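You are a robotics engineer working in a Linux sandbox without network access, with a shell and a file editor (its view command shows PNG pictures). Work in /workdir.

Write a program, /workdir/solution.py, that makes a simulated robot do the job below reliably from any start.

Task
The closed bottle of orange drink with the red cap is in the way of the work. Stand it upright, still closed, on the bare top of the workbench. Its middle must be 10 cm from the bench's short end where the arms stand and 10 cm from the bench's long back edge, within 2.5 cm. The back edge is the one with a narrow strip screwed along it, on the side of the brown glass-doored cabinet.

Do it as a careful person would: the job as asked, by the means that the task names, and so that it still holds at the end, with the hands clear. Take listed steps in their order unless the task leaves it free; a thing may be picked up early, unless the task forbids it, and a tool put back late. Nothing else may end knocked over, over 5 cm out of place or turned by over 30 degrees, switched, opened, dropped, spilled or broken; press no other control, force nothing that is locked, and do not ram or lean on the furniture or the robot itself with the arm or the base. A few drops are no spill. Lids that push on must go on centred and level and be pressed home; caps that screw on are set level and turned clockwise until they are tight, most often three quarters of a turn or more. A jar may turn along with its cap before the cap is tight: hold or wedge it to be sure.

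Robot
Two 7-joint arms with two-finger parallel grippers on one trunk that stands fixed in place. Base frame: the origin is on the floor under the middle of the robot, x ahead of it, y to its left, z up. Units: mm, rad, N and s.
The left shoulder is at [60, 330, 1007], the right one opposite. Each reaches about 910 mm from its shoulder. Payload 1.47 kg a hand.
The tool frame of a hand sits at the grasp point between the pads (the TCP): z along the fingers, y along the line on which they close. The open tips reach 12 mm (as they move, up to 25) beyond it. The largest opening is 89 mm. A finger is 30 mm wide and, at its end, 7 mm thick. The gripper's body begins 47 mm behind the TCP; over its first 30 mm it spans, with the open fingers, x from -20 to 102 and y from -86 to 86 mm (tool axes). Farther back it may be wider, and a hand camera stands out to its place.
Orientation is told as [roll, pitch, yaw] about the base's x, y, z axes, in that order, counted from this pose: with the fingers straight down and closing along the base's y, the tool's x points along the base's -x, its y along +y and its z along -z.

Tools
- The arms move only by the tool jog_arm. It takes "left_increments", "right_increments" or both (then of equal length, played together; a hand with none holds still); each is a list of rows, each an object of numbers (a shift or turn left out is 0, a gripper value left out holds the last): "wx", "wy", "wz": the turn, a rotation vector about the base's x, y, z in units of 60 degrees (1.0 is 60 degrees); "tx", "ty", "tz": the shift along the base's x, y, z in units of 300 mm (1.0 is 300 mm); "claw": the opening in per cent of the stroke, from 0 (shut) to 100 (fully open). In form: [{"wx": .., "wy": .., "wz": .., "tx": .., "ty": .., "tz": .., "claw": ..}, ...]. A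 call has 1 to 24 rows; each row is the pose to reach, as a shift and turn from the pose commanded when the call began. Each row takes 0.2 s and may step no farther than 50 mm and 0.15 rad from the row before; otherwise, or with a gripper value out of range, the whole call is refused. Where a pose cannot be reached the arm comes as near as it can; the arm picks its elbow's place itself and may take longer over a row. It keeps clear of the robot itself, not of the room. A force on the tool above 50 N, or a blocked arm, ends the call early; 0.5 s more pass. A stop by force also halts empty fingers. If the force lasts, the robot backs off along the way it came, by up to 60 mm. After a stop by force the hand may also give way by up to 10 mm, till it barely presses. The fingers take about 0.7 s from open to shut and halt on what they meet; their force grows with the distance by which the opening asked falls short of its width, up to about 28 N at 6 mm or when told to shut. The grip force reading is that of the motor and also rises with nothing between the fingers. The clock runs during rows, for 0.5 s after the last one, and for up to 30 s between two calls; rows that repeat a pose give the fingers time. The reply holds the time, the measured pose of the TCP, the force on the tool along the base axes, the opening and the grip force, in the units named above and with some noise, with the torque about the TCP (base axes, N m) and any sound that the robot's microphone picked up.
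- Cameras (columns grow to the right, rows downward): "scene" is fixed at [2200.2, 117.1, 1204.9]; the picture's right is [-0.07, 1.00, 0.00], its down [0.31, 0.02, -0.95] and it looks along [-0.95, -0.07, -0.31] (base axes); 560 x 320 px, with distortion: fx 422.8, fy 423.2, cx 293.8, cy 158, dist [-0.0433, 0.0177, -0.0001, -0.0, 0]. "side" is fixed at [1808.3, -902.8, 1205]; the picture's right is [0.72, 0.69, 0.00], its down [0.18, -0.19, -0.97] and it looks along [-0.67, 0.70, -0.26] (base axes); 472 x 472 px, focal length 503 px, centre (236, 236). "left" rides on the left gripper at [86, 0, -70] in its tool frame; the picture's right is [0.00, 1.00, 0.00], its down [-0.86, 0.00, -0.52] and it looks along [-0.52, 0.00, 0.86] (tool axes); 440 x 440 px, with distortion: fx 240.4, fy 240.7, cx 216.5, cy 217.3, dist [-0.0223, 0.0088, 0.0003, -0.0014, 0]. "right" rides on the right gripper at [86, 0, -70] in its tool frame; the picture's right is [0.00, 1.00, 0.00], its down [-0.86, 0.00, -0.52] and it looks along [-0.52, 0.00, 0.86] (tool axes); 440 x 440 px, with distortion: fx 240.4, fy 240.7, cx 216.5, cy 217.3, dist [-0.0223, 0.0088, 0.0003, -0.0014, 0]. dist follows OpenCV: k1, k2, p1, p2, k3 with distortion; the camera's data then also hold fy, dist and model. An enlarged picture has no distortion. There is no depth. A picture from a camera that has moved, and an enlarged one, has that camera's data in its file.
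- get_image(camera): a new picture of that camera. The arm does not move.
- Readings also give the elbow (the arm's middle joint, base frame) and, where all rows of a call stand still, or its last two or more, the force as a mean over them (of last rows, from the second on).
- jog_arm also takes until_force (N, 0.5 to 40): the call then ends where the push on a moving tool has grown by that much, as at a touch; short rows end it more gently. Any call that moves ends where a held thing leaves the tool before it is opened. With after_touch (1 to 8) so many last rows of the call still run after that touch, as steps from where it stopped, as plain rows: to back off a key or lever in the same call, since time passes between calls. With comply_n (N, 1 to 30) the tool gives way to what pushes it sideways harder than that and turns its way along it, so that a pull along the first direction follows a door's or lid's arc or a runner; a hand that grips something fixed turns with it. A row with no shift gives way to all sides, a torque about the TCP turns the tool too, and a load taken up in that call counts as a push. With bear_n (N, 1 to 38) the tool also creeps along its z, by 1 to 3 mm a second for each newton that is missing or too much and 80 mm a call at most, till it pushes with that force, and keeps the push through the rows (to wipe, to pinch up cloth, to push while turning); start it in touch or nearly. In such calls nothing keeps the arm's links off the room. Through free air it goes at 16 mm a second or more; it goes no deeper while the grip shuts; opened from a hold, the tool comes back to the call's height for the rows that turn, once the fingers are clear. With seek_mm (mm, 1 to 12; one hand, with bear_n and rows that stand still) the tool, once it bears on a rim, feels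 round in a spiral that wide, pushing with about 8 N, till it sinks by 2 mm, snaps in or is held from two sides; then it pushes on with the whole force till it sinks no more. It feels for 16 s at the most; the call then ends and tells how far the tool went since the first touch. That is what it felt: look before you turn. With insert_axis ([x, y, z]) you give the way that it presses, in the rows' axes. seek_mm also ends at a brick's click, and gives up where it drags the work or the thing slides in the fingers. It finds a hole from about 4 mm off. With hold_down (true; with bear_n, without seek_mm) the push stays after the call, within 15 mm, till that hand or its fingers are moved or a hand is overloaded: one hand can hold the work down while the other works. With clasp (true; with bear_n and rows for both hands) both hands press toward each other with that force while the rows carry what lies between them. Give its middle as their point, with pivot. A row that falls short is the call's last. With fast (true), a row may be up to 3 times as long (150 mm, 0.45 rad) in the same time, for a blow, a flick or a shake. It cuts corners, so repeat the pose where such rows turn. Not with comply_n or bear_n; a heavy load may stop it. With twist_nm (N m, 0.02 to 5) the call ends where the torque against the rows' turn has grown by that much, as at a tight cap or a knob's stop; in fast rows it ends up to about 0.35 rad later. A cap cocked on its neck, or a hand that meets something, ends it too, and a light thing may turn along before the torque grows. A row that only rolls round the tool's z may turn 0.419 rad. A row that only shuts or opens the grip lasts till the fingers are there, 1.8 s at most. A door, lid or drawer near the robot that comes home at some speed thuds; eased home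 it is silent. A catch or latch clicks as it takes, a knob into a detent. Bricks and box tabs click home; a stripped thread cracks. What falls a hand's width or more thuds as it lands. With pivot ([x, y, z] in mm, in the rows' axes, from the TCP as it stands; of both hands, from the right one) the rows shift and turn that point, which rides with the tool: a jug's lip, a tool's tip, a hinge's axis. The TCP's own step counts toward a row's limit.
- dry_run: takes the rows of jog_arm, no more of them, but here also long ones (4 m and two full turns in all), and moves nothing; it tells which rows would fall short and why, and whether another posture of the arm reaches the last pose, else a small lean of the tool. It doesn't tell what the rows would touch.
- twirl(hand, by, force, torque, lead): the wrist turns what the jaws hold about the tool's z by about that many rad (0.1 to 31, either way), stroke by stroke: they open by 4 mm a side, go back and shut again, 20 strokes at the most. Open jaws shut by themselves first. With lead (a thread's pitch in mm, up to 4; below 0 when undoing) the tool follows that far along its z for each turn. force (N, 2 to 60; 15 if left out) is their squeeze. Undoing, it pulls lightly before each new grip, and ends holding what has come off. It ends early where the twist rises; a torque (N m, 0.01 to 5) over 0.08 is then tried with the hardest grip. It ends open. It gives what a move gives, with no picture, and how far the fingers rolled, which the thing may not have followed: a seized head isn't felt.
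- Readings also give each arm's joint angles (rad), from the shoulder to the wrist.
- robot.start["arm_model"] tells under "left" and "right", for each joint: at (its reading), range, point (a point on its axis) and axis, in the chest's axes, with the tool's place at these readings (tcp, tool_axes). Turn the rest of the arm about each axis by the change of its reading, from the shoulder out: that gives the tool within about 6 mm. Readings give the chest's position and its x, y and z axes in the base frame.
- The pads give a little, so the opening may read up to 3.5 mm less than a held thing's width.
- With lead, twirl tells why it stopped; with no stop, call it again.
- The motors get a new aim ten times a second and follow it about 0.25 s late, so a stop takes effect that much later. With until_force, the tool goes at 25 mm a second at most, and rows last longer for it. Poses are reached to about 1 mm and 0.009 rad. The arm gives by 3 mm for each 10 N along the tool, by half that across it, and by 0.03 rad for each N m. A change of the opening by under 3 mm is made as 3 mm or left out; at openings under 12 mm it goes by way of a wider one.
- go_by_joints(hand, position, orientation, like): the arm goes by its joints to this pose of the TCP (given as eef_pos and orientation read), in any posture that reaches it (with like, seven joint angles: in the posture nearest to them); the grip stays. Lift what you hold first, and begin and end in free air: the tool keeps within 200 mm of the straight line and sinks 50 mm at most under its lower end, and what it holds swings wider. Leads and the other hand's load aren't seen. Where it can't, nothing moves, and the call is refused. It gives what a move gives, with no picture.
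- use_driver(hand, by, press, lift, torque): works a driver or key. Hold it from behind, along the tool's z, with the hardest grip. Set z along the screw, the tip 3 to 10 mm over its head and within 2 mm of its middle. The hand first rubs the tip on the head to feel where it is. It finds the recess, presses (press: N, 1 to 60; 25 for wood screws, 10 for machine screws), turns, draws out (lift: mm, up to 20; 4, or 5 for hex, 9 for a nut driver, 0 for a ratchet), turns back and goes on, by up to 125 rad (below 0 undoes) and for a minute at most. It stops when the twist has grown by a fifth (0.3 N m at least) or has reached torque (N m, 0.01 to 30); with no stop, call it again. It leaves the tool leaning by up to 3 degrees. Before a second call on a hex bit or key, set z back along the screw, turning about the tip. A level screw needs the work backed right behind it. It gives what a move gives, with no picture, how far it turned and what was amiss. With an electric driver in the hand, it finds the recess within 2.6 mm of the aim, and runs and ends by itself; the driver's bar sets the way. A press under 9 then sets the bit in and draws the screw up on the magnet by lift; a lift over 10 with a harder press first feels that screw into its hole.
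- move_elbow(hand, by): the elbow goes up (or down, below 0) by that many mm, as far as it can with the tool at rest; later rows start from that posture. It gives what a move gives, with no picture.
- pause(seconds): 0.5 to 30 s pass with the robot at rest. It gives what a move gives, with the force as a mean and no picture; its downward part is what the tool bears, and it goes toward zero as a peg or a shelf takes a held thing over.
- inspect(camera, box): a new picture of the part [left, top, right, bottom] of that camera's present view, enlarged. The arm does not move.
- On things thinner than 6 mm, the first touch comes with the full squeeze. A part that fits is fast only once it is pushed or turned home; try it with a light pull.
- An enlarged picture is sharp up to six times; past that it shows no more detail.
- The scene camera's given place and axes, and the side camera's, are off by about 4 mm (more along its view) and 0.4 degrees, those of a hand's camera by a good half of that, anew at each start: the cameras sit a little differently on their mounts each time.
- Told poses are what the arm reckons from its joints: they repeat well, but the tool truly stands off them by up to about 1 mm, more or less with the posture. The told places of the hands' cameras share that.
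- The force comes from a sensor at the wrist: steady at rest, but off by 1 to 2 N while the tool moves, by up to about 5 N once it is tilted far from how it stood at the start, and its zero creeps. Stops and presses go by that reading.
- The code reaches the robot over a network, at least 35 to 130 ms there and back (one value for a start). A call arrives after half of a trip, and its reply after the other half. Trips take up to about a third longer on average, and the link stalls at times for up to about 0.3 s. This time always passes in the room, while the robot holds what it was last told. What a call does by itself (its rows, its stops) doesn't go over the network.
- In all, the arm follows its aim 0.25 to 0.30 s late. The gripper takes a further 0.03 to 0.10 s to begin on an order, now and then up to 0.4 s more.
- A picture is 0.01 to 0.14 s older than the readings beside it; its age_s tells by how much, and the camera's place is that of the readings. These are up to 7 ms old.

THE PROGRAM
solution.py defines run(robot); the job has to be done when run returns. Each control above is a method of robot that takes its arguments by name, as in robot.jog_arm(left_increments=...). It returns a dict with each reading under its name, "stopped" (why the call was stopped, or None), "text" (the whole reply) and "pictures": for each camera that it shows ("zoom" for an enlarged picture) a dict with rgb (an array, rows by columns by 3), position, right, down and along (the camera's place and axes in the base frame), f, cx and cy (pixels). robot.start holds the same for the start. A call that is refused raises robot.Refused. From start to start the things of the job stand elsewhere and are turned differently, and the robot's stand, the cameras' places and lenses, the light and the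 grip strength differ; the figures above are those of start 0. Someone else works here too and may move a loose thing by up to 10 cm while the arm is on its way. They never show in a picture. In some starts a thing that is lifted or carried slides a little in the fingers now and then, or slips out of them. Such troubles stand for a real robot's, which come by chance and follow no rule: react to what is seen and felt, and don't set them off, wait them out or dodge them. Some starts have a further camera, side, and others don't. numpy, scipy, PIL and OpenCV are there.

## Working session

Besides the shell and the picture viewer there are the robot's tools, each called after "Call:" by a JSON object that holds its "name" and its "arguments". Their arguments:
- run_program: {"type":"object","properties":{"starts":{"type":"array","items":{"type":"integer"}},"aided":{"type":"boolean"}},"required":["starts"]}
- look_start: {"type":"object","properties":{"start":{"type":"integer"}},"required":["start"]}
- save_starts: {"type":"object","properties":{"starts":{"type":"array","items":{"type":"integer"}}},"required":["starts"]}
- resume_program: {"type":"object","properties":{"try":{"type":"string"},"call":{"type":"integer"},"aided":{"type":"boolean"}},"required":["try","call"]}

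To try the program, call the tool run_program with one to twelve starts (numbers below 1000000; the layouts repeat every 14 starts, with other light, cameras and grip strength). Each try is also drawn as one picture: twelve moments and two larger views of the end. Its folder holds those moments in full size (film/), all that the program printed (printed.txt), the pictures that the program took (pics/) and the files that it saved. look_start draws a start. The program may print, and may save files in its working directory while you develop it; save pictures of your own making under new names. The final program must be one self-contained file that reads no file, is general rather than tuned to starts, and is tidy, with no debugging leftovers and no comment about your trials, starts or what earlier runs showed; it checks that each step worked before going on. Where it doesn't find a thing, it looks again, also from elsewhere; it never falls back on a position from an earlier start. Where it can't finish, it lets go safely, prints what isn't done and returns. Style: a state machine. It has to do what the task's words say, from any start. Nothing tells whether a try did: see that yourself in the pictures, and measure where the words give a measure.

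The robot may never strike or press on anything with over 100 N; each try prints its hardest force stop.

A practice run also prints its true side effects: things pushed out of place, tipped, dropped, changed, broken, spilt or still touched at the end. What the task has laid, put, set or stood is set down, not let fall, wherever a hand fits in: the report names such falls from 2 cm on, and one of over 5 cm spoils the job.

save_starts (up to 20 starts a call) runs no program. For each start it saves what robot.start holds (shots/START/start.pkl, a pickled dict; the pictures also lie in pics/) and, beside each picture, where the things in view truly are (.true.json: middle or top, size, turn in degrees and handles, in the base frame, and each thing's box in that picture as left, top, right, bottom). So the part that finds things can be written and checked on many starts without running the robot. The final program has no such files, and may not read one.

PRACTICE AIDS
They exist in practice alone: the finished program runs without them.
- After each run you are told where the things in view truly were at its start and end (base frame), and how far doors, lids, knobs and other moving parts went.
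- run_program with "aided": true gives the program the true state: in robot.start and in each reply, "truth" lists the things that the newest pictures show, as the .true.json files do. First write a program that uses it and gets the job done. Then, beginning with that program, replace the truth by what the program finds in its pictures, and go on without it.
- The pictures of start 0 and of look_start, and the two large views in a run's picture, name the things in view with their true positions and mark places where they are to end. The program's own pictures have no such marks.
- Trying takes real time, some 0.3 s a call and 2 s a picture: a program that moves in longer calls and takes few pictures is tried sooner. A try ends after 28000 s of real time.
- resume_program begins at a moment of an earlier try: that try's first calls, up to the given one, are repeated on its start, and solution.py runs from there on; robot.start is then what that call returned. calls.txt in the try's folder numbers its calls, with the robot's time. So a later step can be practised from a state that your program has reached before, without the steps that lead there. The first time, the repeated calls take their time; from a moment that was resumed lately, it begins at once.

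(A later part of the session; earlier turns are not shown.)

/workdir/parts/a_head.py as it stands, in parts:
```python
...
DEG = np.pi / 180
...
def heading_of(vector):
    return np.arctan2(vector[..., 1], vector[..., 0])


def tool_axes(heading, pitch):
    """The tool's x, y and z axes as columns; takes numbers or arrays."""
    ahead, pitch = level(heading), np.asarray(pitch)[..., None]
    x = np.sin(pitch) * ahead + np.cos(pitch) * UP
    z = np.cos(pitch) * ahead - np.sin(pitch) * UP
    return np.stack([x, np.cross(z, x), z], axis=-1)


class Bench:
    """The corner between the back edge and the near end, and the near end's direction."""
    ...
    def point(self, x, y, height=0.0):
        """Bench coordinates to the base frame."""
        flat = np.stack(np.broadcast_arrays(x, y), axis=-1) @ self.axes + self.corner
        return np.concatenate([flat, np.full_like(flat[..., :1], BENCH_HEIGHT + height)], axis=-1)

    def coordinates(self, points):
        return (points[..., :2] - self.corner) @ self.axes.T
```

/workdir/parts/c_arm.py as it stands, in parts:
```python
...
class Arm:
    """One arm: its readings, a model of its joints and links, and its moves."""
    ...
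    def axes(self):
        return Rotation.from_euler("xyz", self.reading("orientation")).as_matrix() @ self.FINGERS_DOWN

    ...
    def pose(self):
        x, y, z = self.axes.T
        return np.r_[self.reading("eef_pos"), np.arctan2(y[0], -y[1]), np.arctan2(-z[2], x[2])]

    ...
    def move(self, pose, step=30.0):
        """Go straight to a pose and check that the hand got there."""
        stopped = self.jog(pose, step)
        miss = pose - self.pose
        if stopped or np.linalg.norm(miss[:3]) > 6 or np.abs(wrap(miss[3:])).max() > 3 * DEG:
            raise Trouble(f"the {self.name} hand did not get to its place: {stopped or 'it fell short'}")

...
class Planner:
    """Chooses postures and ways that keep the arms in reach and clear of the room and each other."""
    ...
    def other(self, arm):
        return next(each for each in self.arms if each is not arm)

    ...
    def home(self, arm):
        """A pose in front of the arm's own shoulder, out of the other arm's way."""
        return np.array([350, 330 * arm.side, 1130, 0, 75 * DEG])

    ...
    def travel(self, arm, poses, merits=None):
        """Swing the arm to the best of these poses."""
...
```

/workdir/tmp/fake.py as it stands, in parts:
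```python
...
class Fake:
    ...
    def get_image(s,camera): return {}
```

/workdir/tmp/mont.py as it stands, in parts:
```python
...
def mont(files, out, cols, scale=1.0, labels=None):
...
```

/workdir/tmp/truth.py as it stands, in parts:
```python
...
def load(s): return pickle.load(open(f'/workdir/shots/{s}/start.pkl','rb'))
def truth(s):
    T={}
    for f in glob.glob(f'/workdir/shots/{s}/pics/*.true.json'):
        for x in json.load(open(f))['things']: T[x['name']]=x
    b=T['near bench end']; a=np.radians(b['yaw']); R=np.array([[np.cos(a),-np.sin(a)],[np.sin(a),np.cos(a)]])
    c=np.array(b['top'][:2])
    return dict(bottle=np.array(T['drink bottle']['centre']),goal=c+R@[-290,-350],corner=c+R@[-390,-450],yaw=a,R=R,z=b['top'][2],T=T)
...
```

```bash
cd /workdir && cat tmp/collect.py && cat tmp/fake.py && cat tmp/truth.py && cat tmp/geo.py && cat tmp/mont.py && cat tmp/capcal.py
```

```text
def run(robot):
    np.set_printoptions(precision=2,suppress=True,linewidth=200)
    arms=[Arm(robot,'left'),Arm(robot,'right')]; P=Planner(arms)
    T={t['name']:t for t in robot.start['truth']}; b=T['near bench end']; a=np.radians(b['yaw'])
    B=Bench(b['top'][:2],a); B=Bench(B.point(-390,-450)[:2],a)
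    order=sorted(arms,key=lambda a:a.side*a.pose[1])
    for arm in order:
        p=arm.pose; p[2]=max(p[2],1080); arm.move(p,45)
        P.travel(arm,np.array([390,220*arm.side,1130,10*DEG*arm.side,85*DEG])); robot.get_image(camera=arm.name); print(arm.name,arm.joints,arm.readings['clock'])
        arm.move(np.array([470,220*arm.side,1130,10*DEG*arm.side,40*DEG])); robot.get_image(camera=arm.name); print(arm.name,arm.joints,arm.readings['clock'])
    P.bench=B
    arm=min(arms,key=lambda a:np.linalg.norm(B.point(100,100)-a.shoulder))
    P.travel(P.other(arm),P.home(P.other(arm)))
    for spot in ((230,90),(90,230)):
        cam=B.point(*spot,380); poses=[];mer=[]
        for h,pt in product(np.arange(-90,91,15)*DEG+heading_of(cam-arm.shoulder),np.arange(25,106,10)*DEG):
            R=tool_axes(h,pt); poses.append(np.r_[cam-R@[86,0,-70],h,pt])
            pts=np.concatenate([B.point(np.linspace(-30,300,12),-30),B.point(-30,np.linspace(-30,400,12))])
            d=(pts-cam)@R; z=d@[-.52,0,.86]; x=d[:,1]/z; y=d@[-.86,0,-.52]/z
            mer.append(3*np.mean((z>0)&(abs(x)<.85)&(y>-.85)&(y<.65)&((y<.1)|(abs(x)<.3))))
        P.travel(arm,np.array(poses),np.array(mer)); robot.get_image(camera=arm.name); print(arm.name,arm.pose,arm.joints,arm.readings['clock'],max(mer))
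"""Kinematic stand-in for the robot, to check planned ways against the true cabinet offline."""
import sys; sys.path.insert(0,'/workdir/tmp')
from truth import *
from scipy.spatial.transform import Rotation
class Fake:
    class Refused(Exception): pass
    def __init__(s,S,start,bench):
        s.S=S; s.start=dict(start); s.r=dict(start); s.arms={n:S.Arm(s,n) for n in('left','right')}; s.bench=bench; s.log=[]; s.gap=1e9; s.low=1e9
    def setq(s,n,q):
        a=s.arms[n]; _,_,p,R=a.chain(q[None]); s.r[n+'_joint angles']=q; s.r[n+'_eef_pos']=p[0]; s.r[n+'_orientation']=Rotation.from_matrix(R[0]@a.FINGERS_DOWN).as_euler('xyz')
        b=a.balls(q[None])[0]; o=(s.bench.coordinates(b)-(-100,490))*(1,-1); s.gap=min(s.gap,(np.linalg.norm(np.maximum(o,0),axis=-1)-a.RADII).min())
    def go_by_joints(s,hand,position,orientation,like):
        for q in np.linspace(s.r[hand+'_joint angles'],like,15): s.setq(hand,q)
        s.log.append('go'); return dict(s.r)
    def jog_arm(s,**k):
        for n in('left','right'):
            rows=k.get(n+'_increments')
            if not rows: continue
            a=s.arms[n]; a.readings=s.r; p0,R0=a.pose[:3],a.axes; q=a.joints
            for w in rows:
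                R=Rotation.from_rotvec(np.array([w.get(c,0) for c in('wx','wy','wz')])*np.pi/3).as_matrix()@R0; x,y,z=R.T
                pose=np.r_[p0+300*np.array([w.get(c,0) for c in('tx','ty','tz')]),np.arctan2(y[0],-y[1]),np.arctan2(-z[2],x[2])]
                q=a.solve(pose[None],q[None],5)[0][0]; s.setq(n,q)
        s.log.append('jog'); return dict(s.r)
    def get_image(s,camera): return {}
import pickle,json,glob,os,numpy as np
def starts(): return sorted(int(os.path.basename(p)) for p in glob.glob('/workdir/shots/*'))
def load(s): return pickle.load(open(f'/workdir/shots/{s}/start.pkl','rb'))
def truth(s):
    T={}
    for f in glob.glob(f'/workdir/shots/{s}/pics/*.true.json'):
        for x in json.load(open(f))['things']: T[x['name']]=x
    b=T['near bench end']; a=np.radians(b['yaw']); R=np.array([[np.cos(a),-np.sin(a)],[np.sin(a),np.cos(a)]])
    c=np.array(b['top'][:2])
    return dict(bottle=np.array(T['drink bottle']['centre']),goal=c+R@[-290,-350],corner=c+R@[-390,-450],yaw=a,R=R,z=b['top'][2],T=T)
import cv2
def pic(path):
    p=json.load(open(path.replace('.png','.json')))
    p={k:(np.array(v,float) if isinstance(v,list) else v) for k,v in p.items()}
    p['rgb']=cv2.imread(path)[...,::-1].copy(); return p
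import numpy as np, cv2
def project(p, P):
    P=np.asarray(P,float); d=P-p['position']
    z=d@p['along']; zz=np.maximum(z,1e-3)
    x=d@p['right']/zz; y=d@p['down']/zz
    if p.get('dist') is not None:
        k1,k2,p1,p2,k3=p['dist']; r2=np.minimum(x*x+y*y,4)
        s=1+r2*(k1+r2*(k2+r2*k3))
        x,y=x*s+2*p1*x*y+p2*(r2+2*x*x), y*s+p1*(r2+2*y*y)+2*p2*x*y
    u=p['cx']+p['f']*x; v=p['cy']+p.get('fy',p['f'])*y
    return np.stack([np.where(z>1,u,-1e4),np.where(z>1,v,-1e4)],-1)
def ray(p,uv):
    K=np.array([[p['f'],0,p['cx']],[0,p.get('fy',p['f']),p['cy']],[0,0,1]])
    n=cv2.undistortPoints(np.asarray(uv,float).reshape(-1,1,2),K,np.asarray(p.get('dist',np.zeros(5)),float)).reshape(-1,2)
    d=n[:,:1]*p['right']+n[:,1:]*p['down']+p['along']
    return d/np.linalg.norm(d,axis=1,keepdims=True)
import sys, cv2, numpy as np
def mont(files, out, cols, scale=1.0, labels=None):
    ims=[cv2.imread(f) if isinstance(f,str) else f for f in files]
    ims=[cv2.resize(i,None,fx=scale,fy=scale,interpolation=cv2.INTER_AREA if scale<1 else cv2.INTER_CUBIC) for i in ims]
    h=max(i.shape[0] for i in ims); w=max(i.shape[1] for i in ims)
    rows=(len(ims)+cols-1)//cols
    M=np.zeros((rows*h,cols*w,3),np.uint8)
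    for k,i in enumerate(ims):
        i=i.copy()
        if labels: cv2.putText(i,str(labels[k]),(4,18),0,0.6,(0,255,255),2)
        M[(k//cols)*h:(k//cols)*h+i.shape[0],(k%cols)*w:(k%cols)*w+i.shape[1]]=i
    cv2.imwrite(out,M)
import sys,re; sys.path.insert(0,'/workdir/tmp')
from truth import *; from geo import *
from scipy.optimize import least_squares
np.set_printoptions(precision=2,suppress=True,linewidth=200)
def redness(rgb):
    r,g,b=np.moveaxis(rgb.astype(np.float32),-1,0)
    return (r-g-2.5*np.maximum(g-b,0))/np.maximum(r,60)
A=np.linspace(0,2*np.pi,36,endpoint=False); N=np.c_[np.cos(A),np.sin(A)]
T=np.linspace(0,2*np.pi,72,endpoint=False)
def support(p,top):
    red=cv2.GaussianBlur(redness(p['rgb']),(0,0),0.8)
    n,l,st,ce=cv2.connectedComponentsWithStats((red>0.3).astype(np.uint8))
    uv=project(p,top-[0,0,6]); k=l[int(uv[1]),int(uv[0])]
    if k==0: return None
    m=cv2.distanceTransform((l!=k).astype(np.uint8),cv2.DIST_L2,3)<0.3*np.sqrt(st[k,4])
    lev=np.median(red[l==k])
    m=(m&(red>0.5*lev)).astype(np.uint8); m=cv2.morphologyEx(m,cv2.MORPH_OPEN,np.ones((2,2)),anchor=(0,0)) if 0 else m
    ys,xs=np.nonzero(m); p['m']=m; return (np.c_[xs,ys]@N.T).max(0),lev
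def model(p,top,rings):
    P=np.concatenate([top+np.c_[r*np.cos(T),r*np.sin(T),-h+0*T] for r,h in rings])
    return (project(p,P)@N.T).max(0)
D=[]
for r in sorted(glob.glob('/workdir/runs/008*')):
    s=int(r.split('start')[1]); t=truth(s); top=np.r_[t['bottle'][:2],929]
    for f in sorted(glob.glob(r+'/pics/*_right.png'))[1:6]:
        p=pic(f); h=support(p,top)
        if h is None: print('none',f); continue
        D.append((s,p,top,h[0],h[1]))
S=sorted({d[0] for d in D})
def rings(v): return [(v[0],v[6]),(v[1],v[6]+v[2]),(v[1],v[3]),(v[4],v[5])]
def res(v):
    o=v[9:].reshape(-1,3)
    return np.concatenate([model(p,top+o[S.index(s)],rings(v))-h+v[7]*N[:,0]+v[7]*N[:,1]+v[8] for s,p,top,h,_ in D]+[o.ravel()*1.0])
v=least_squares(res,np.r_[15.5,16.5,1,16,16,23,0,0,0,np.zeros(3*len(S))],loss='soft_l1').x
print(v[:9]); print(v[9:].reshape(-1,3).T); r=res(v)[:36*len(D)].reshape(-1,36); print(np.sqrt((r**2).mean(1)).reshape(-1,5)); 

from mont import mont
ims=[]
for s,p,top,h,_ in D[:5]+D[5:10]+D[15:20]:
    o=v[9:].reshape(-1,3)[S.index(s)]; c=project(p,top+o-[0,0,10]); w=int(36*240/np.linalg.norm(top-p['position'])*0.8)
    k=360/(2*w); M=np.array([[k,0,180-k*c[0]],[0,k,180-k*c[1]]])
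    im=cv2.warpAffine(p['rgb'][...,::-1].copy(),M,(360,360))
    cs,_=cv2.findContours(cv2.warpAffine(p['m']*255,M,(360,360))//128,cv2.RETR_LIST,cv2.CHAIN_APPROX_NONE); cv2.drawContours(im,cs,-1,(255,255,0),1)
    for r,hh in rings(v):
        for u in project(p,top+o+np.c_[r*np.cos(T),r*np.sin(T),-hh+0*T])+v[7]: cv2.circle(im,tuple((M@np.r_[u,1]).round().astype(int)),1,(0,255,0),-1)
    ims.append(im)
mont(ims,'/workdir/tmp/m.png',5)
```

```bash
cd /workdir && cat > tmp/collect.py <<'EOF'


def run(robot):
    np.set_printoptions(precision=2,suppress=True,linewidth=200)
    arms=[Arm(robot,'left'),Arm(robot,'right')]; P=Planner(arms)
    T={t['name']:t for t in robot.start['truth']}; b=T['near bench end']; a=np.radians(b['yaw'])
    B=Bench(b['top'][:2],a); B=Bench(B.point(-390,-450)[:2],a)
    order=sorted(arms,key=lambda a:a.side*a.pose[1])
    for arm in order:
        p=arm.pose; p[2]=max(p[2],1080); arm.move(p,45)
        P.travel(arm,np.array([390,220*arm.side,1130,10*DEG*arm.side,85*DEG])); robot.get_image(camera=arm.name); print(arm.name,arm.joints,arm.readings['clock'])
        arm.move(np.array([470,220*arm.side,1130,10*DEG*arm.side,40*DEG])); robot.get_image(camera=arm.name); print(arm.name,arm.joints,arm.readings['clock'])
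    P.bench=B
    arm=min(arms,key=lambda a:np.linalg.norm(B.point(100,100)-a.shoulder))
    P.travel(P.other(arm),P.home(P.other(arm)))
    used=[]
    for n in range(2):
        poses=[];mer=[];cams=[]
        for x,y,hh in product((0,100,200,300),(0,100,200),(340,400)):
            cam=B.point(x,y,hh)
            if any(np.linalg.norm(cam[:2]-u[:2])<130 for u in used): continue
            for h,pt in product(np.arange(-90,91,30)*DEG+heading_of(cam-arm.shoulder),np.arange(25,106,20)*DEG):
                R=tool_axes(h,pt); 
                pts=np.concatenate([B.point(np.linspace(-30,300,12),-30),B.point(-30,np.linspace(-30,400,12))])
                d=(pts-cam)@R; z=d@[-.52,0,.86]; xx=d[:,1]/z; yy=d@[-.86,0,-.52]/z
                m=3*np.mean((z>0)&(abs(xx)<.85)&(yy>-.85)&(yy<.65)&((yy<.1)|(abs(xx)<.3)))-1.0*(x<50)-1.0*(y<50)-np.linalg.norm(cam-B.point(100,100))/500
                poses.append(np.r_[cam-R@[86,0,-70],h,pt]); mer.append(m)
        poses,mer=np.array(poses),np.array(mer); ok=np.linalg.norm(poses[:,:3]-arm.shoulder,axis=1)<820; poses,mer=poses[ok],mer[ok]
        k=np.argsort(-mer)[:80]
        P.travel(arm,poses[k],mer[k]); robot.get_image(camera=arm.name); cam=arm.pose[:3]+arm.axes@[86,0,-70]; used.append(cam)
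        print(arm.name,arm.pose,B.coordinates(cam),arm.joints,arm.readings['clock'],max(mer))
EOF
cat parts/a_head.py parts/c_arm.py tmp/collect.py > solution.py
cat > tmp/runfake.py <<'EOF'
import sys,time; sys.path.insert(0,'/workdir'); sys.path.insert(0,'/workdir/tmp')
import solution as S
from fake import *
for s in map(int,sys.argv[1:]):
    st=load(s); t=truth(s); st['truth']=list(t['T'].values()); st.setdefault('stopped',None)
    f=Fake(S,st,S.Bench(t['corner'],t['yaw'])); t0=time.time()
    try: S.run(f)
    except S.Trouble as e: print('TROUBLE',e)
    print('start',s,'gap',round(f.gap),len(f.log),round(time.time()-t0,1))
EOF
python tmp/runfake.py 0 6 11 3
```

```text
left [ 1.11 -0.58 -0.51  2.03 -0.34  1.57  0.83] 0.0
left [ 0.9  -0.73 -0.33  2.47 -1.04  0.92  1.23] 0.0
right [ 1.11 -0.59 -0.51  2.03 -0.34  1.57  0.83] 0.0
right [ 0.9  -0.73 -0.33  2.47 -1.04  0.92  1.23] 0.0
left [ 341.13   45.54 1020.21   -0.21    1.13] [100. 100.] [ 1.5  -0.59 -0.49  2.46 -0.7   1.01  1.16] 0.0 2.2
left [ 450.35   38.47 1042.77   -0.04    1.48] [200. 200.] [ 1.47 -0.04 -0.79  1.88 -0.09  1.23  0.67] 0.0 2.186120402024968
start 0 gap 175 13 0.5
right [ 0.26 -0.48  0.07  2.05 -0.01  1.5   0.49] 0.0
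right [ 0.08 -0.73  0.26  2.54 -0.42  0.57  0.79] 0.0
left [-0.18 -0.53  0.37  2.04  0.16  1.51  0.32] 0.0
left [-0.25 -0.83  0.54  2.55  0.06  0.52  0.44] 0.0
left [ 279.36  306.27 1020.21    1.13    1.13] [100. 100.] [-0.44 -1.31  0.62  2.69  0.25  1.43  0.96] 0.0 2.2
left [ 348.23  389.57 1042.77    0.86    1.48] [200. 200.] [-0.87 -0.82  0.49  2.43  0.33  1.4   0.31] 0.0 2.186120402024968
start 6 gap 247 12 0.4
left [ 1.11 -0.58 -0.51  2.03 -0.34  1.57  0.83] 0.0
left [ 0.9  -0.73 -0.33  2.47 -1.05  0.92  1.23] 0.0
right [-0.26 -0.55  0.42  2.04  0.19  1.52  0.29] 0.0
right [-0.3  -0.85  0.58  2.55  0.15  0.53  0.38] 0.0
left [ 800.56  418.79 1020.21    0.12    1.13] [100. 100.] [-0.11  0.66 -0.02  1.11  0.01  0.93 -0.01] 0.0 2.2
left [ 770.7   203.66 1009.69    0.88    0.79] [300. 200.] [ 0.58  0.73 -0.34  1.14 -0.58  1.09  1.45] 0.0 2.151471862576143
start 11 gap 391 14 0.5
left [-0.18 -0.53  0.37  2.04  0.16  1.51  0.32] 0.0
left [-0.25 -0.83  0.54  2.55  0.06  0.52  0.44] 0.0
right [-0.6  -0.66  0.62  2.03  0.35  1.58  0.12] 0.0
right [-0.54 -1.    0.75  2.53  0.55  0.61  0.08] 0.0
left [ 341.13   45.52 1020.21   -0.21    1.13] [100. 100.] [ 0.12 -0.69  0.69  2.5   0.26  0.83  0.42] 0.0 2.2
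left [ 450.35   38.45 1042.77   -0.04    1.48] [200. 200.] [-0.01 -0.04  0.67  1.88 -0.03  1.23  0.62] 0.0 2.186120402024968
start 3 gap 175 12 0.5
```

Call:
{"name": "run_program", "arguments": {"starts": [0,1,2,3,4,5,6,7,8,9,10,11], "aided": true}}

```text
start 0: the program ran to its end; ended at 24 s after 19 calls; force stops 0; side effects: none; picture: runs/009_start0/film.png
truly, at the start (base frame, mm): drink bottle middle [875.0, -82.0, 832.0], turned -66.0 degrees; near bench end top [841.0, 78.0, 720.0], turned -45.0 degrees
truly, at the end (base frame, mm): drink bottle middle [875.0, -82.0, 832.0], turned -66.0 degrees
left [ 1.04 -0.56 -0.47  2.04 -0.31  1.56  0.8 ] 6.9
left [ 0.81 -0.71 -0.28  2.47 -0.99  0.87  1.2 ] 9.2
right [ 1.03 -0.56 -0.47  2.04 -0.3   1.56  0.8 ] 16.4
right [ 0.81 -0.72 -0.27  2.47 -1.    0.87  1.2 ] 18.6
left [ 341.1    45.3  1019.7    -0.21    1.13] [100.25  99.34] [ 0.95 -0.52 -0.02  2.49 -0.39  0.87  0.93] 22.2 2.2
left [ 450.4    38.5  1042.4    -0.04    1.48] [200.02 199.85] [ 0.75 -0.03 -0.08  1.88 -0.06  1.23  0.65] 23.9 2.186120402024968

start 1: the program ran to its end; ended at 24 s after 19 calls; force stops 0; side effects: none; picture: runs/009_start1/film.png
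truly, at the start (base frame, mm): drink bottle middle [678.0, -307.0, 832.0], turned 161.0 degrees; near bench end top [877.0, 113.0, 720.0], turned -45.0 degrees; bottle cap middle [678.0, -307.0, 922.0], turned 161.0 degrees
truly, at the end (base frame, mm): drink bottle middle [678.0, -307.0, 832.0], turned 161.0 degrees; near bench end top [877.0, 113.0, 720.0], turned -45.0 degrees; bottle cap middle [678.0, -307.0, 922.0], turned 161.0 degrees
left [ 0.5  -0.48 -0.11  2.05 -0.1   1.5   0.59] 7.1
left [ 0.28 -0.7   0.1   2.52 -0.63  0.63  0.94] 9.3
right [ 1.04 -0.56 -0.47  2.04 -0.31  1.56  0.8 ] 16.3
right [ 0.82 -0.72 -0.28  2.47 -0.99  0.88  1.2 ] 18.5
left [ 375.7    74.9  1020.1    -0.09    1.13] [99.42 99.53] [ 0.72 -0.5   0.07  2.48 -0.33  0.84  0.87] 21.8 2.2
left [ 486.7    66.9  1042.2     0.05    1.48] [199.99 200.46] [ 0.65  0.01 -0.08  1.83 -0.05  1.23  0.64] 23.5 2.186120402024968

start 2: the program ran to its end; ended at 24 s after 19 calls; force stops 0; side effects: none; picture: runs/009_start2/film.png
truly, at the start (base frame, mm): drink bottle middle [787.0, -309.0, 832.0], turned 34.0 degrees; near bench end top [841.0, 78.0, 720.0], turned -45.0 degrees; bottle cap middle [787.0, -309.0, 922.0], turned 34.0 degrees
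truly, at the end (base frame, mm): drink bottle middle [787.0, -309.0, 832.0], turned 34.0 degrees; near bench end top [841.0, 78.0, 720.0], turned -45.0 degrees
left [ 0.24 -0.48  0.08  2.05 -0.    1.5   0.49] 6.7
left [ 0.05 -0.73  0.28  2.54 -0.39  0.57  0.77] 8.9
right [ 1.04 -0.56 -0.47  2.03 -0.31  1.56  0.8 ] 16.4
right [ 0.81 -0.72 -0.28  2.48 -0.99  0.87  1.19] 18.9
left [ 341.2    45.   1019.1    -0.2     1.14] [100.46  99.86] [ 0.69 -0.53  0.2   2.5  -0.23  0.83  0.81] 22.4 2.2
left [ 451.     38.6  1042.2    -0.04    1.48] [200.39 200.55] [ 0.61 -0.03  0.05  1.88 -0.05  1.23  0.64] 24.1 2.186120402024968

start 3: the program ran to its end; ended at 23 s after 18 calls; force stops 0; side effects: none; picture: runs/009_start3/film.png
truly, at the start (base frame, mm): drink bottle middle [728.0, -336.0, 832.0], turned 104.0 degrees; near bench end top [841.0, 78.0, 720.0], turned -45.0 degrees; bottle cap middle [728.0, -336.0, 922.0], turned 104.0 degrees; wooden hand plane middle [752.0, 299.0, 755.0], turned -33.0 degrees
truly, at the end (base frame, mm): drink bottle middle [728.0, -336.0, 832.0], turned 104.0 degrees; near bench end top [841.0, 78.0, 720.0], turned -45.0 degrees; bottle cap middle [728.0, -336.0, 922.0], turned 104.0 degrees
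left [-0.2  -0.53  0.38  2.04  0.16  1.52  0.32] 7.1
left [-0.26 -0.83  0.55  2.56  0.06  0.52  0.44] 9.6
right [-0.55 -0.64  0.6   2.03  0.33  1.57  0.15] 15.4
right [-0.5  -0.96  0.73  2.53  0.49  0.58  0.12] 17.8
left [ 340.9    45.4  1019.9    -0.2     1.14] [99.97 99.93] [ 0.13 -0.68  0.68  2.5   0.25  0.83  0.43] 21.3 2.2
left [ 450.5    38.2  1042.6    -0.04    1.48] [200.22 200.02] [-0.02 -0.04  0.68  1.88 -0.02  1.22  0.62] 23.2 2.186120402024968

start 4: the program ran to its end; ended at 25 s after 19 calls; force stops 0; side effects: none; picture: runs/009_start4/film.png
truly, at the start (base frame, mm): drink bottle middle [742.0, 11.0, 832.0], turned -46.0 degrees; near bench end top [912.0, 148.0, 720.0], turned -45.0 degrees; bottle cap middle [742.0, 11.0, 922.0], turned -46.0 degrees
truly, at the end (base frame, mm): drink bottle middle [742.0, 11.0, 832.0], turned -46.0 degrees; near bench end top [912.0, 148.0, 720.0], turned -45.0 degrees; bottle cap middle [742.0, 11.0, 922.0], turned -46.0 degrees
right [ 1.04 -0.56 -0.47  2.04 -0.31  1.56  0.8 ] 7.2
right [ 0.82 -0.71 -0.27  2.47 -1.    0.88  1.2 ] 9.4
left [ 1.04 -0.56 -0.47  2.03 -0.3   1.56  0.8 ] 16.7
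left [ 0.81 -0.72 -0.28  2.48 -1.    0.87  1.19] 19.0
left [ 410.9   104.5  1019.4     0.01    1.13] [100.14  99.48] [ 1.24 -0.51 -0.47  2.42 -0.66  0.96  1.12] 22.2 2.2
left [ 527.8   136.   1042.8    -0.39    1.49] [200.47 200.62] [ 1.07  0.03 -0.69  1.82  0.02  1.22 -0.01] 24.5 2.186120402024968

start 5: the program ran to its end; ended at 24 s after 19 calls; force stops 0; side effects: none; picture: runs/009_start5/film.png
truly, at the start (base frame, mm): drink bottle middle [690.0, -234.0, 832.0], turned -124.0 degrees; near bench end top [912.0, 78.0, 720.0], turned -45.0 degrees; bottle cap middle [690.0, -234.0, 922.0], turned -124.0 degrees
truly, at the end (base frame, mm): drink bottle middle [690.0, -234.0, 832.0], turned -124.0 degrees; near bench end top [912.0, 78.0, 720.0], turned -45.0 degrees; bottle cap middle [690.0, -234.0, 922.0], turned -124.0 degrees
left [ 0.5  -0.48 -0.11  2.05 -0.1   1.51  0.59] 7.0
left [ 0.28 -0.7   0.1   2.52 -0.62  0.63  0.93] 9.3
right [ 1.04 -0.56 -0.47  2.03 -0.3   1.56  0.8 ] 16.7
right [ 0.81 -0.72 -0.27  2.47 -1.    0.87  1.19] 19.1
left [ 410.4    40.2  1019.5    -0.11    1.13] [100.25  97.97] [ 0.41 -0.34  0.36  2.34 -0.21  0.78  0.78] 22.4 2.2
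left [ 521.2    33.6  1043.1     0.03    1.48] [199.88 200.08] [ 0.48  0.18  0.12  1.62 -0.07  1.27  0.65] 24.2 2.186120402024968

start 6: the program ran to its end; ended at 21 s after 18 calls; force stops 0; side effects: none; picture: runs/009_start6/film.png
truly, at the start (base frame, mm): drink bottle middle [696.0, 469.0, 832.0], turned 33.0 degrees; near bench end top [590.0, 700.0, 720.0], turned 0.0 degrees; bottle cap middle [696.0, 469.0, 922.0], turned 33.0 degrees; wooden hand plane middle [371.0, 793.0, 755.0], turned 12.0 degrees
truly, at the end (base frame, mm): drink bottle middle [696.0, 469.0, 832.0], turned 33.0 degrees; bottle cap middle [696.0, 469.0, 922.0], turned 33.0 degrees
right [ 0.24 -0.48  0.08  2.05 -0.    1.5   0.49] 6.2
right [ 0.06 -0.73  0.28  2.54 -0.39  0.56  0.76] 8.4
left [-0.16 -0.52  0.36  2.04  0.15  1.51  0.33] 13.2
left [-0.23 -0.83  0.53  2.56  0.03  0.53  0.47] 15.4
left [ 279.1   306.6  1019.5     1.13    1.13] [99.46 99.95] [-0.44 -1.32  0.62  2.69  0.25  1.43  0.96] 19.2 2.2
left [ 348.1   389.6  1043.2     0.86    1.48] [199.81 200.21] [-0.88 -0.83  0.49  2.42  0.34  1.41  0.3 ] 20.9 2.186120402024968

start 7: the program ran to its end; ended at 25 s after 19 calls; force stops 0; side effects: none; picture: runs/009_start7/film.png
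truly, at the start (base frame, mm): drink bottle middle [753.0, -276.0, 832.0], turned 140.0 degrees; near bench end top [912.0, 78.0, 720.0], turned -45.0 degrees; bottle cap middle [753.0, -276.0, 922.0], turned 140.0 degrees
truly, at the end (base frame, mm): drink bottle middle [753.0, -276.0, 832.0], turned 140.0 degrees; near bench end top [912.0, 78.0, 720.0], turned -45.0 degrees; bottle cap middle [753.0, -276.0, 922.0], turned 140.0 degrees
left [ 0.24 -0.48  0.08  2.05 -0.    1.5   0.48] 7.4
left [ 0.06 -0.73  0.28  2.54 -0.39  0.57  0.78] 9.8
right [ 1.04 -0.56 -0.47  2.04 -0.31  1.55  0.79] 17.0
right [ 0.82 -0.72 -0.28  2.47 -0.99  0.87  1.19] 19.4
left [ 410.8    40.2  1019.4    -0.11    1.13] [100.22  98.8 ] [ 0.4  -0.34  0.36  2.34 -0.21  0.78  0.78] 22.7 2.2
left [ 521.2    34.2  1042.8     0.02    1.49] [199.67 200.51] [ 0.49  0.18  0.11  1.62 -0.07  1.27  0.64] 24.6 2.186120402024968

start 8: the program ran to its end; ended at 25 s after 19 calls; force stops 0; side effects: none; picture: runs/009_start8/film.png
truly, at the start (base frame, mm): drink bottle middle [676.0, -257.0, 832.0], turned 78.0 degrees; near bench end top [841.0, 78.0, 720.0], turned -45.0 degrees; bottle cap middle [676.0, -257.0, 922.0], turned 78.0 degrees
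truly, at the end (base frame, mm): drink bottle middle [676.0, -257.0, 832.0], turned 78.0 degrees; near bench end top [841.0, 78.0, 720.0], turned -45.0 degrees; bottle cap middle [676.0, -257.0, 922.0], turned 78.0 degrees
left [ 0.24 -0.49  0.08  2.05 -0.01  1.5   0.49] 7.2
left [ 0.06 -0.73  0.28  2.54 -0.4   0.57  0.78] 9.5
right [-0.55 -0.64  0.6   2.03  0.33  1.56  0.15] 16.7
right [-0.5  -0.97  0.73  2.53  0.49  0.6   0.12] 19.0
left [ 340.8    46.   1019.9    -0.2     1.13] [99.4  99.48] [ 0.69 -0.53  0.2   2.5  -0.24  0.83  0.81] 22.6 2.2
left [ 450.1    38.2  1042.7    -0.04    1.48] [200.   199.79] [ 0.61 -0.03  0.06  1.88 -0.05  1.23  0.64] 24.4 2.186120402024968

start 9: the program ran to its end; ended at 26 s after 19 calls; force stops 0; side effects: none; picture: runs/009_start9/film.png
truly, at the start (base frame, mm): drink bottle middle [822.0, 70.0, 832.0], turned -93.0 degrees; near bench end top [877.0, 113.0, 720.0], turned -45.0 degrees; wooden hand plane middle [788.0, 334.0, 755.0], turned -33.0 degrees; bottle cap middle [822.0, 70.0, 922.0], turned -93.0 degrees
truly, at the end (base frame, mm): drink bottle middle [822.0, 70.0, 832.0], turned -93.0 degrees; bottle cap middle [822.0, 70.0, 922.0], turned -93.0 degrees
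right [ 1.04 -0.56 -0.47  2.03 -0.3   1.56  0.8 ] 7.6
right [ 0.81 -0.72 -0.27  2.48 -1.    0.87  1.19] 10.0
left [ 1.03 -0.56 -0.46  2.04 -0.3   1.55  0.79] 17.6
left [ 0.83 -0.72 -0.28  2.47 -1.    0.88  1.2 ] 20.1
left [ 377.2    75.5  1021.4    -0.09    1.13] [100.52 100.76] [ 0.83 -0.49 -0.02  2.47 -0.39  0.86  0.92] 24.4 2.2
left [ 487.4    67.1  1044.1     0.05    1.48] [200.24 200.98] [ 0.68  0.02 -0.11  1.82 -0.05  1.23  0.64] 26.3 2.186120402024968

start 10: the program ran to its end; ended at 23 s after 19 calls; force stops 0; side effects: none; picture: runs/009_start10/film.png
truly, at the start (base frame, mm): drink bottle middle [803.0, -215.0, 832.0], turned 53.0 degrees; near bench end top [877.0, 113.0, 720.0], turned -45.0 degrees; bottle cap middle [803.0, -215.0, 922.0], turned 53.0 degrees
truly, at the end (base frame, mm): drink bottle middle [803.0, -215.0, 832.0], turned 53.0 degrees; near bench end top [877.0, 113.0, 720.0], turned -45.0 degrees; bottle cap middle [803.0, -215.0, 922.0], turned 53.0 degrees
left [ 0.23 -0.48  0.09  2.05 -0.    1.5   0.49] 6.7
left [ 0.05 -0.73  0.29  2.54 -0.39  0.56  0.76] 8.9
right [ 1.04 -0.56 -0.47  2.03 -0.31  1.56  0.8 ] 16.0
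right [ 0.82 -0.72 -0.28  2.48 -1.    0.87  1.2 ] 18.2
left [ 376.1    74.8  1019.7    -0.09    1.14] [100.13  99.77] [ 0.54 -0.51  0.23  2.48 -0.21  0.82  0.79] 21.5 2.2
left [ 487.     67.2  1042.7     0.05    1.48] [199.27 201.11] [ 0.46  0.01  0.12  1.83 -0.05  1.23  0.65] 23.2 2.186120402024968

start 11: the program ran to its end; ended at 26 s after 20 calls; force stops 0; side effects: none; picture: runs/009_start11/film.png
truly, at the start (base frame, mm): drink bottle middle [699.0, -154.0, 832.0], turned 128.0 degrees; near bench end top [891.0, -28.0, 720.0], turned -135.0 degrees
truly, at the end (base frame, mm): drink bottle middle [699.0, -154.0, 832.0], turned 128.0 degrees; near bench end top [891.0, -28.0, 720.0], turned -135.0 degrees; bottle cap middle [699.0, -154.0, 922.0], turned 128.0 degrees; large laminated panel middle [692.0, -107.0, 729.0], turned -75.0 degrees
left [ 1.04 -0.56 -0.47  2.03 -0.3   1.56  0.79] 7.1
left [ 0.81 -0.71 -0.27  2.47 -0.99  0.88  1.2 ] 9.4
right [-0.26 -0.54  0.42  2.04  0.19  1.52  0.29] 14.4
right [-0.29 -0.85  0.58  2.55  0.13  0.53  0.39] 16.7
left [ 800.3   418.2  1019.9     0.12    1.14] [100.43 100.24] [-0.11  0.66 -0.01  1.11  0.01  0.93 -0.01] 22.0 2.2
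left [ 771.1   203.8  1010.2     0.89    0.79] [299.23 200.3 ] [ 0.58  0.73 -0.35  1.14 -0.57  1.09  1.45] 25.4 2.151471862576143
```

```bash
cd /workdir && ls runs/009_start0/pics && python - <<'EOF'
import sys,glob; sys.path.insert(0,'tmp')
from mont import mont
fs=[];lb=[]
for s in (0,3,6,11):
    f=sorted(glob.glob(f'runs/009_start{s}/pics/*.png')); f=[x for x in f if not x.split('/')[-1].startswith('000')]
    fs+=f; lb+=[f'{s}:'+x.split('/')[-1][:-4] for x in f]
print(len(fs))
mont(fs,'tmp/m.png',6,0.7,lb)
EOF
```

```text
000_left.json
000_left.png
000_right.json
000_right.png
000_scene.json
000_scene.png
000_side.json
000_side.png
006_left.json
006_left.png
008_left.json
008_left.png
014_right.json
014_right.png
017_right.json
017_right.png
020_left.json
020_left.png
023_left.json
023_left.png
24
```

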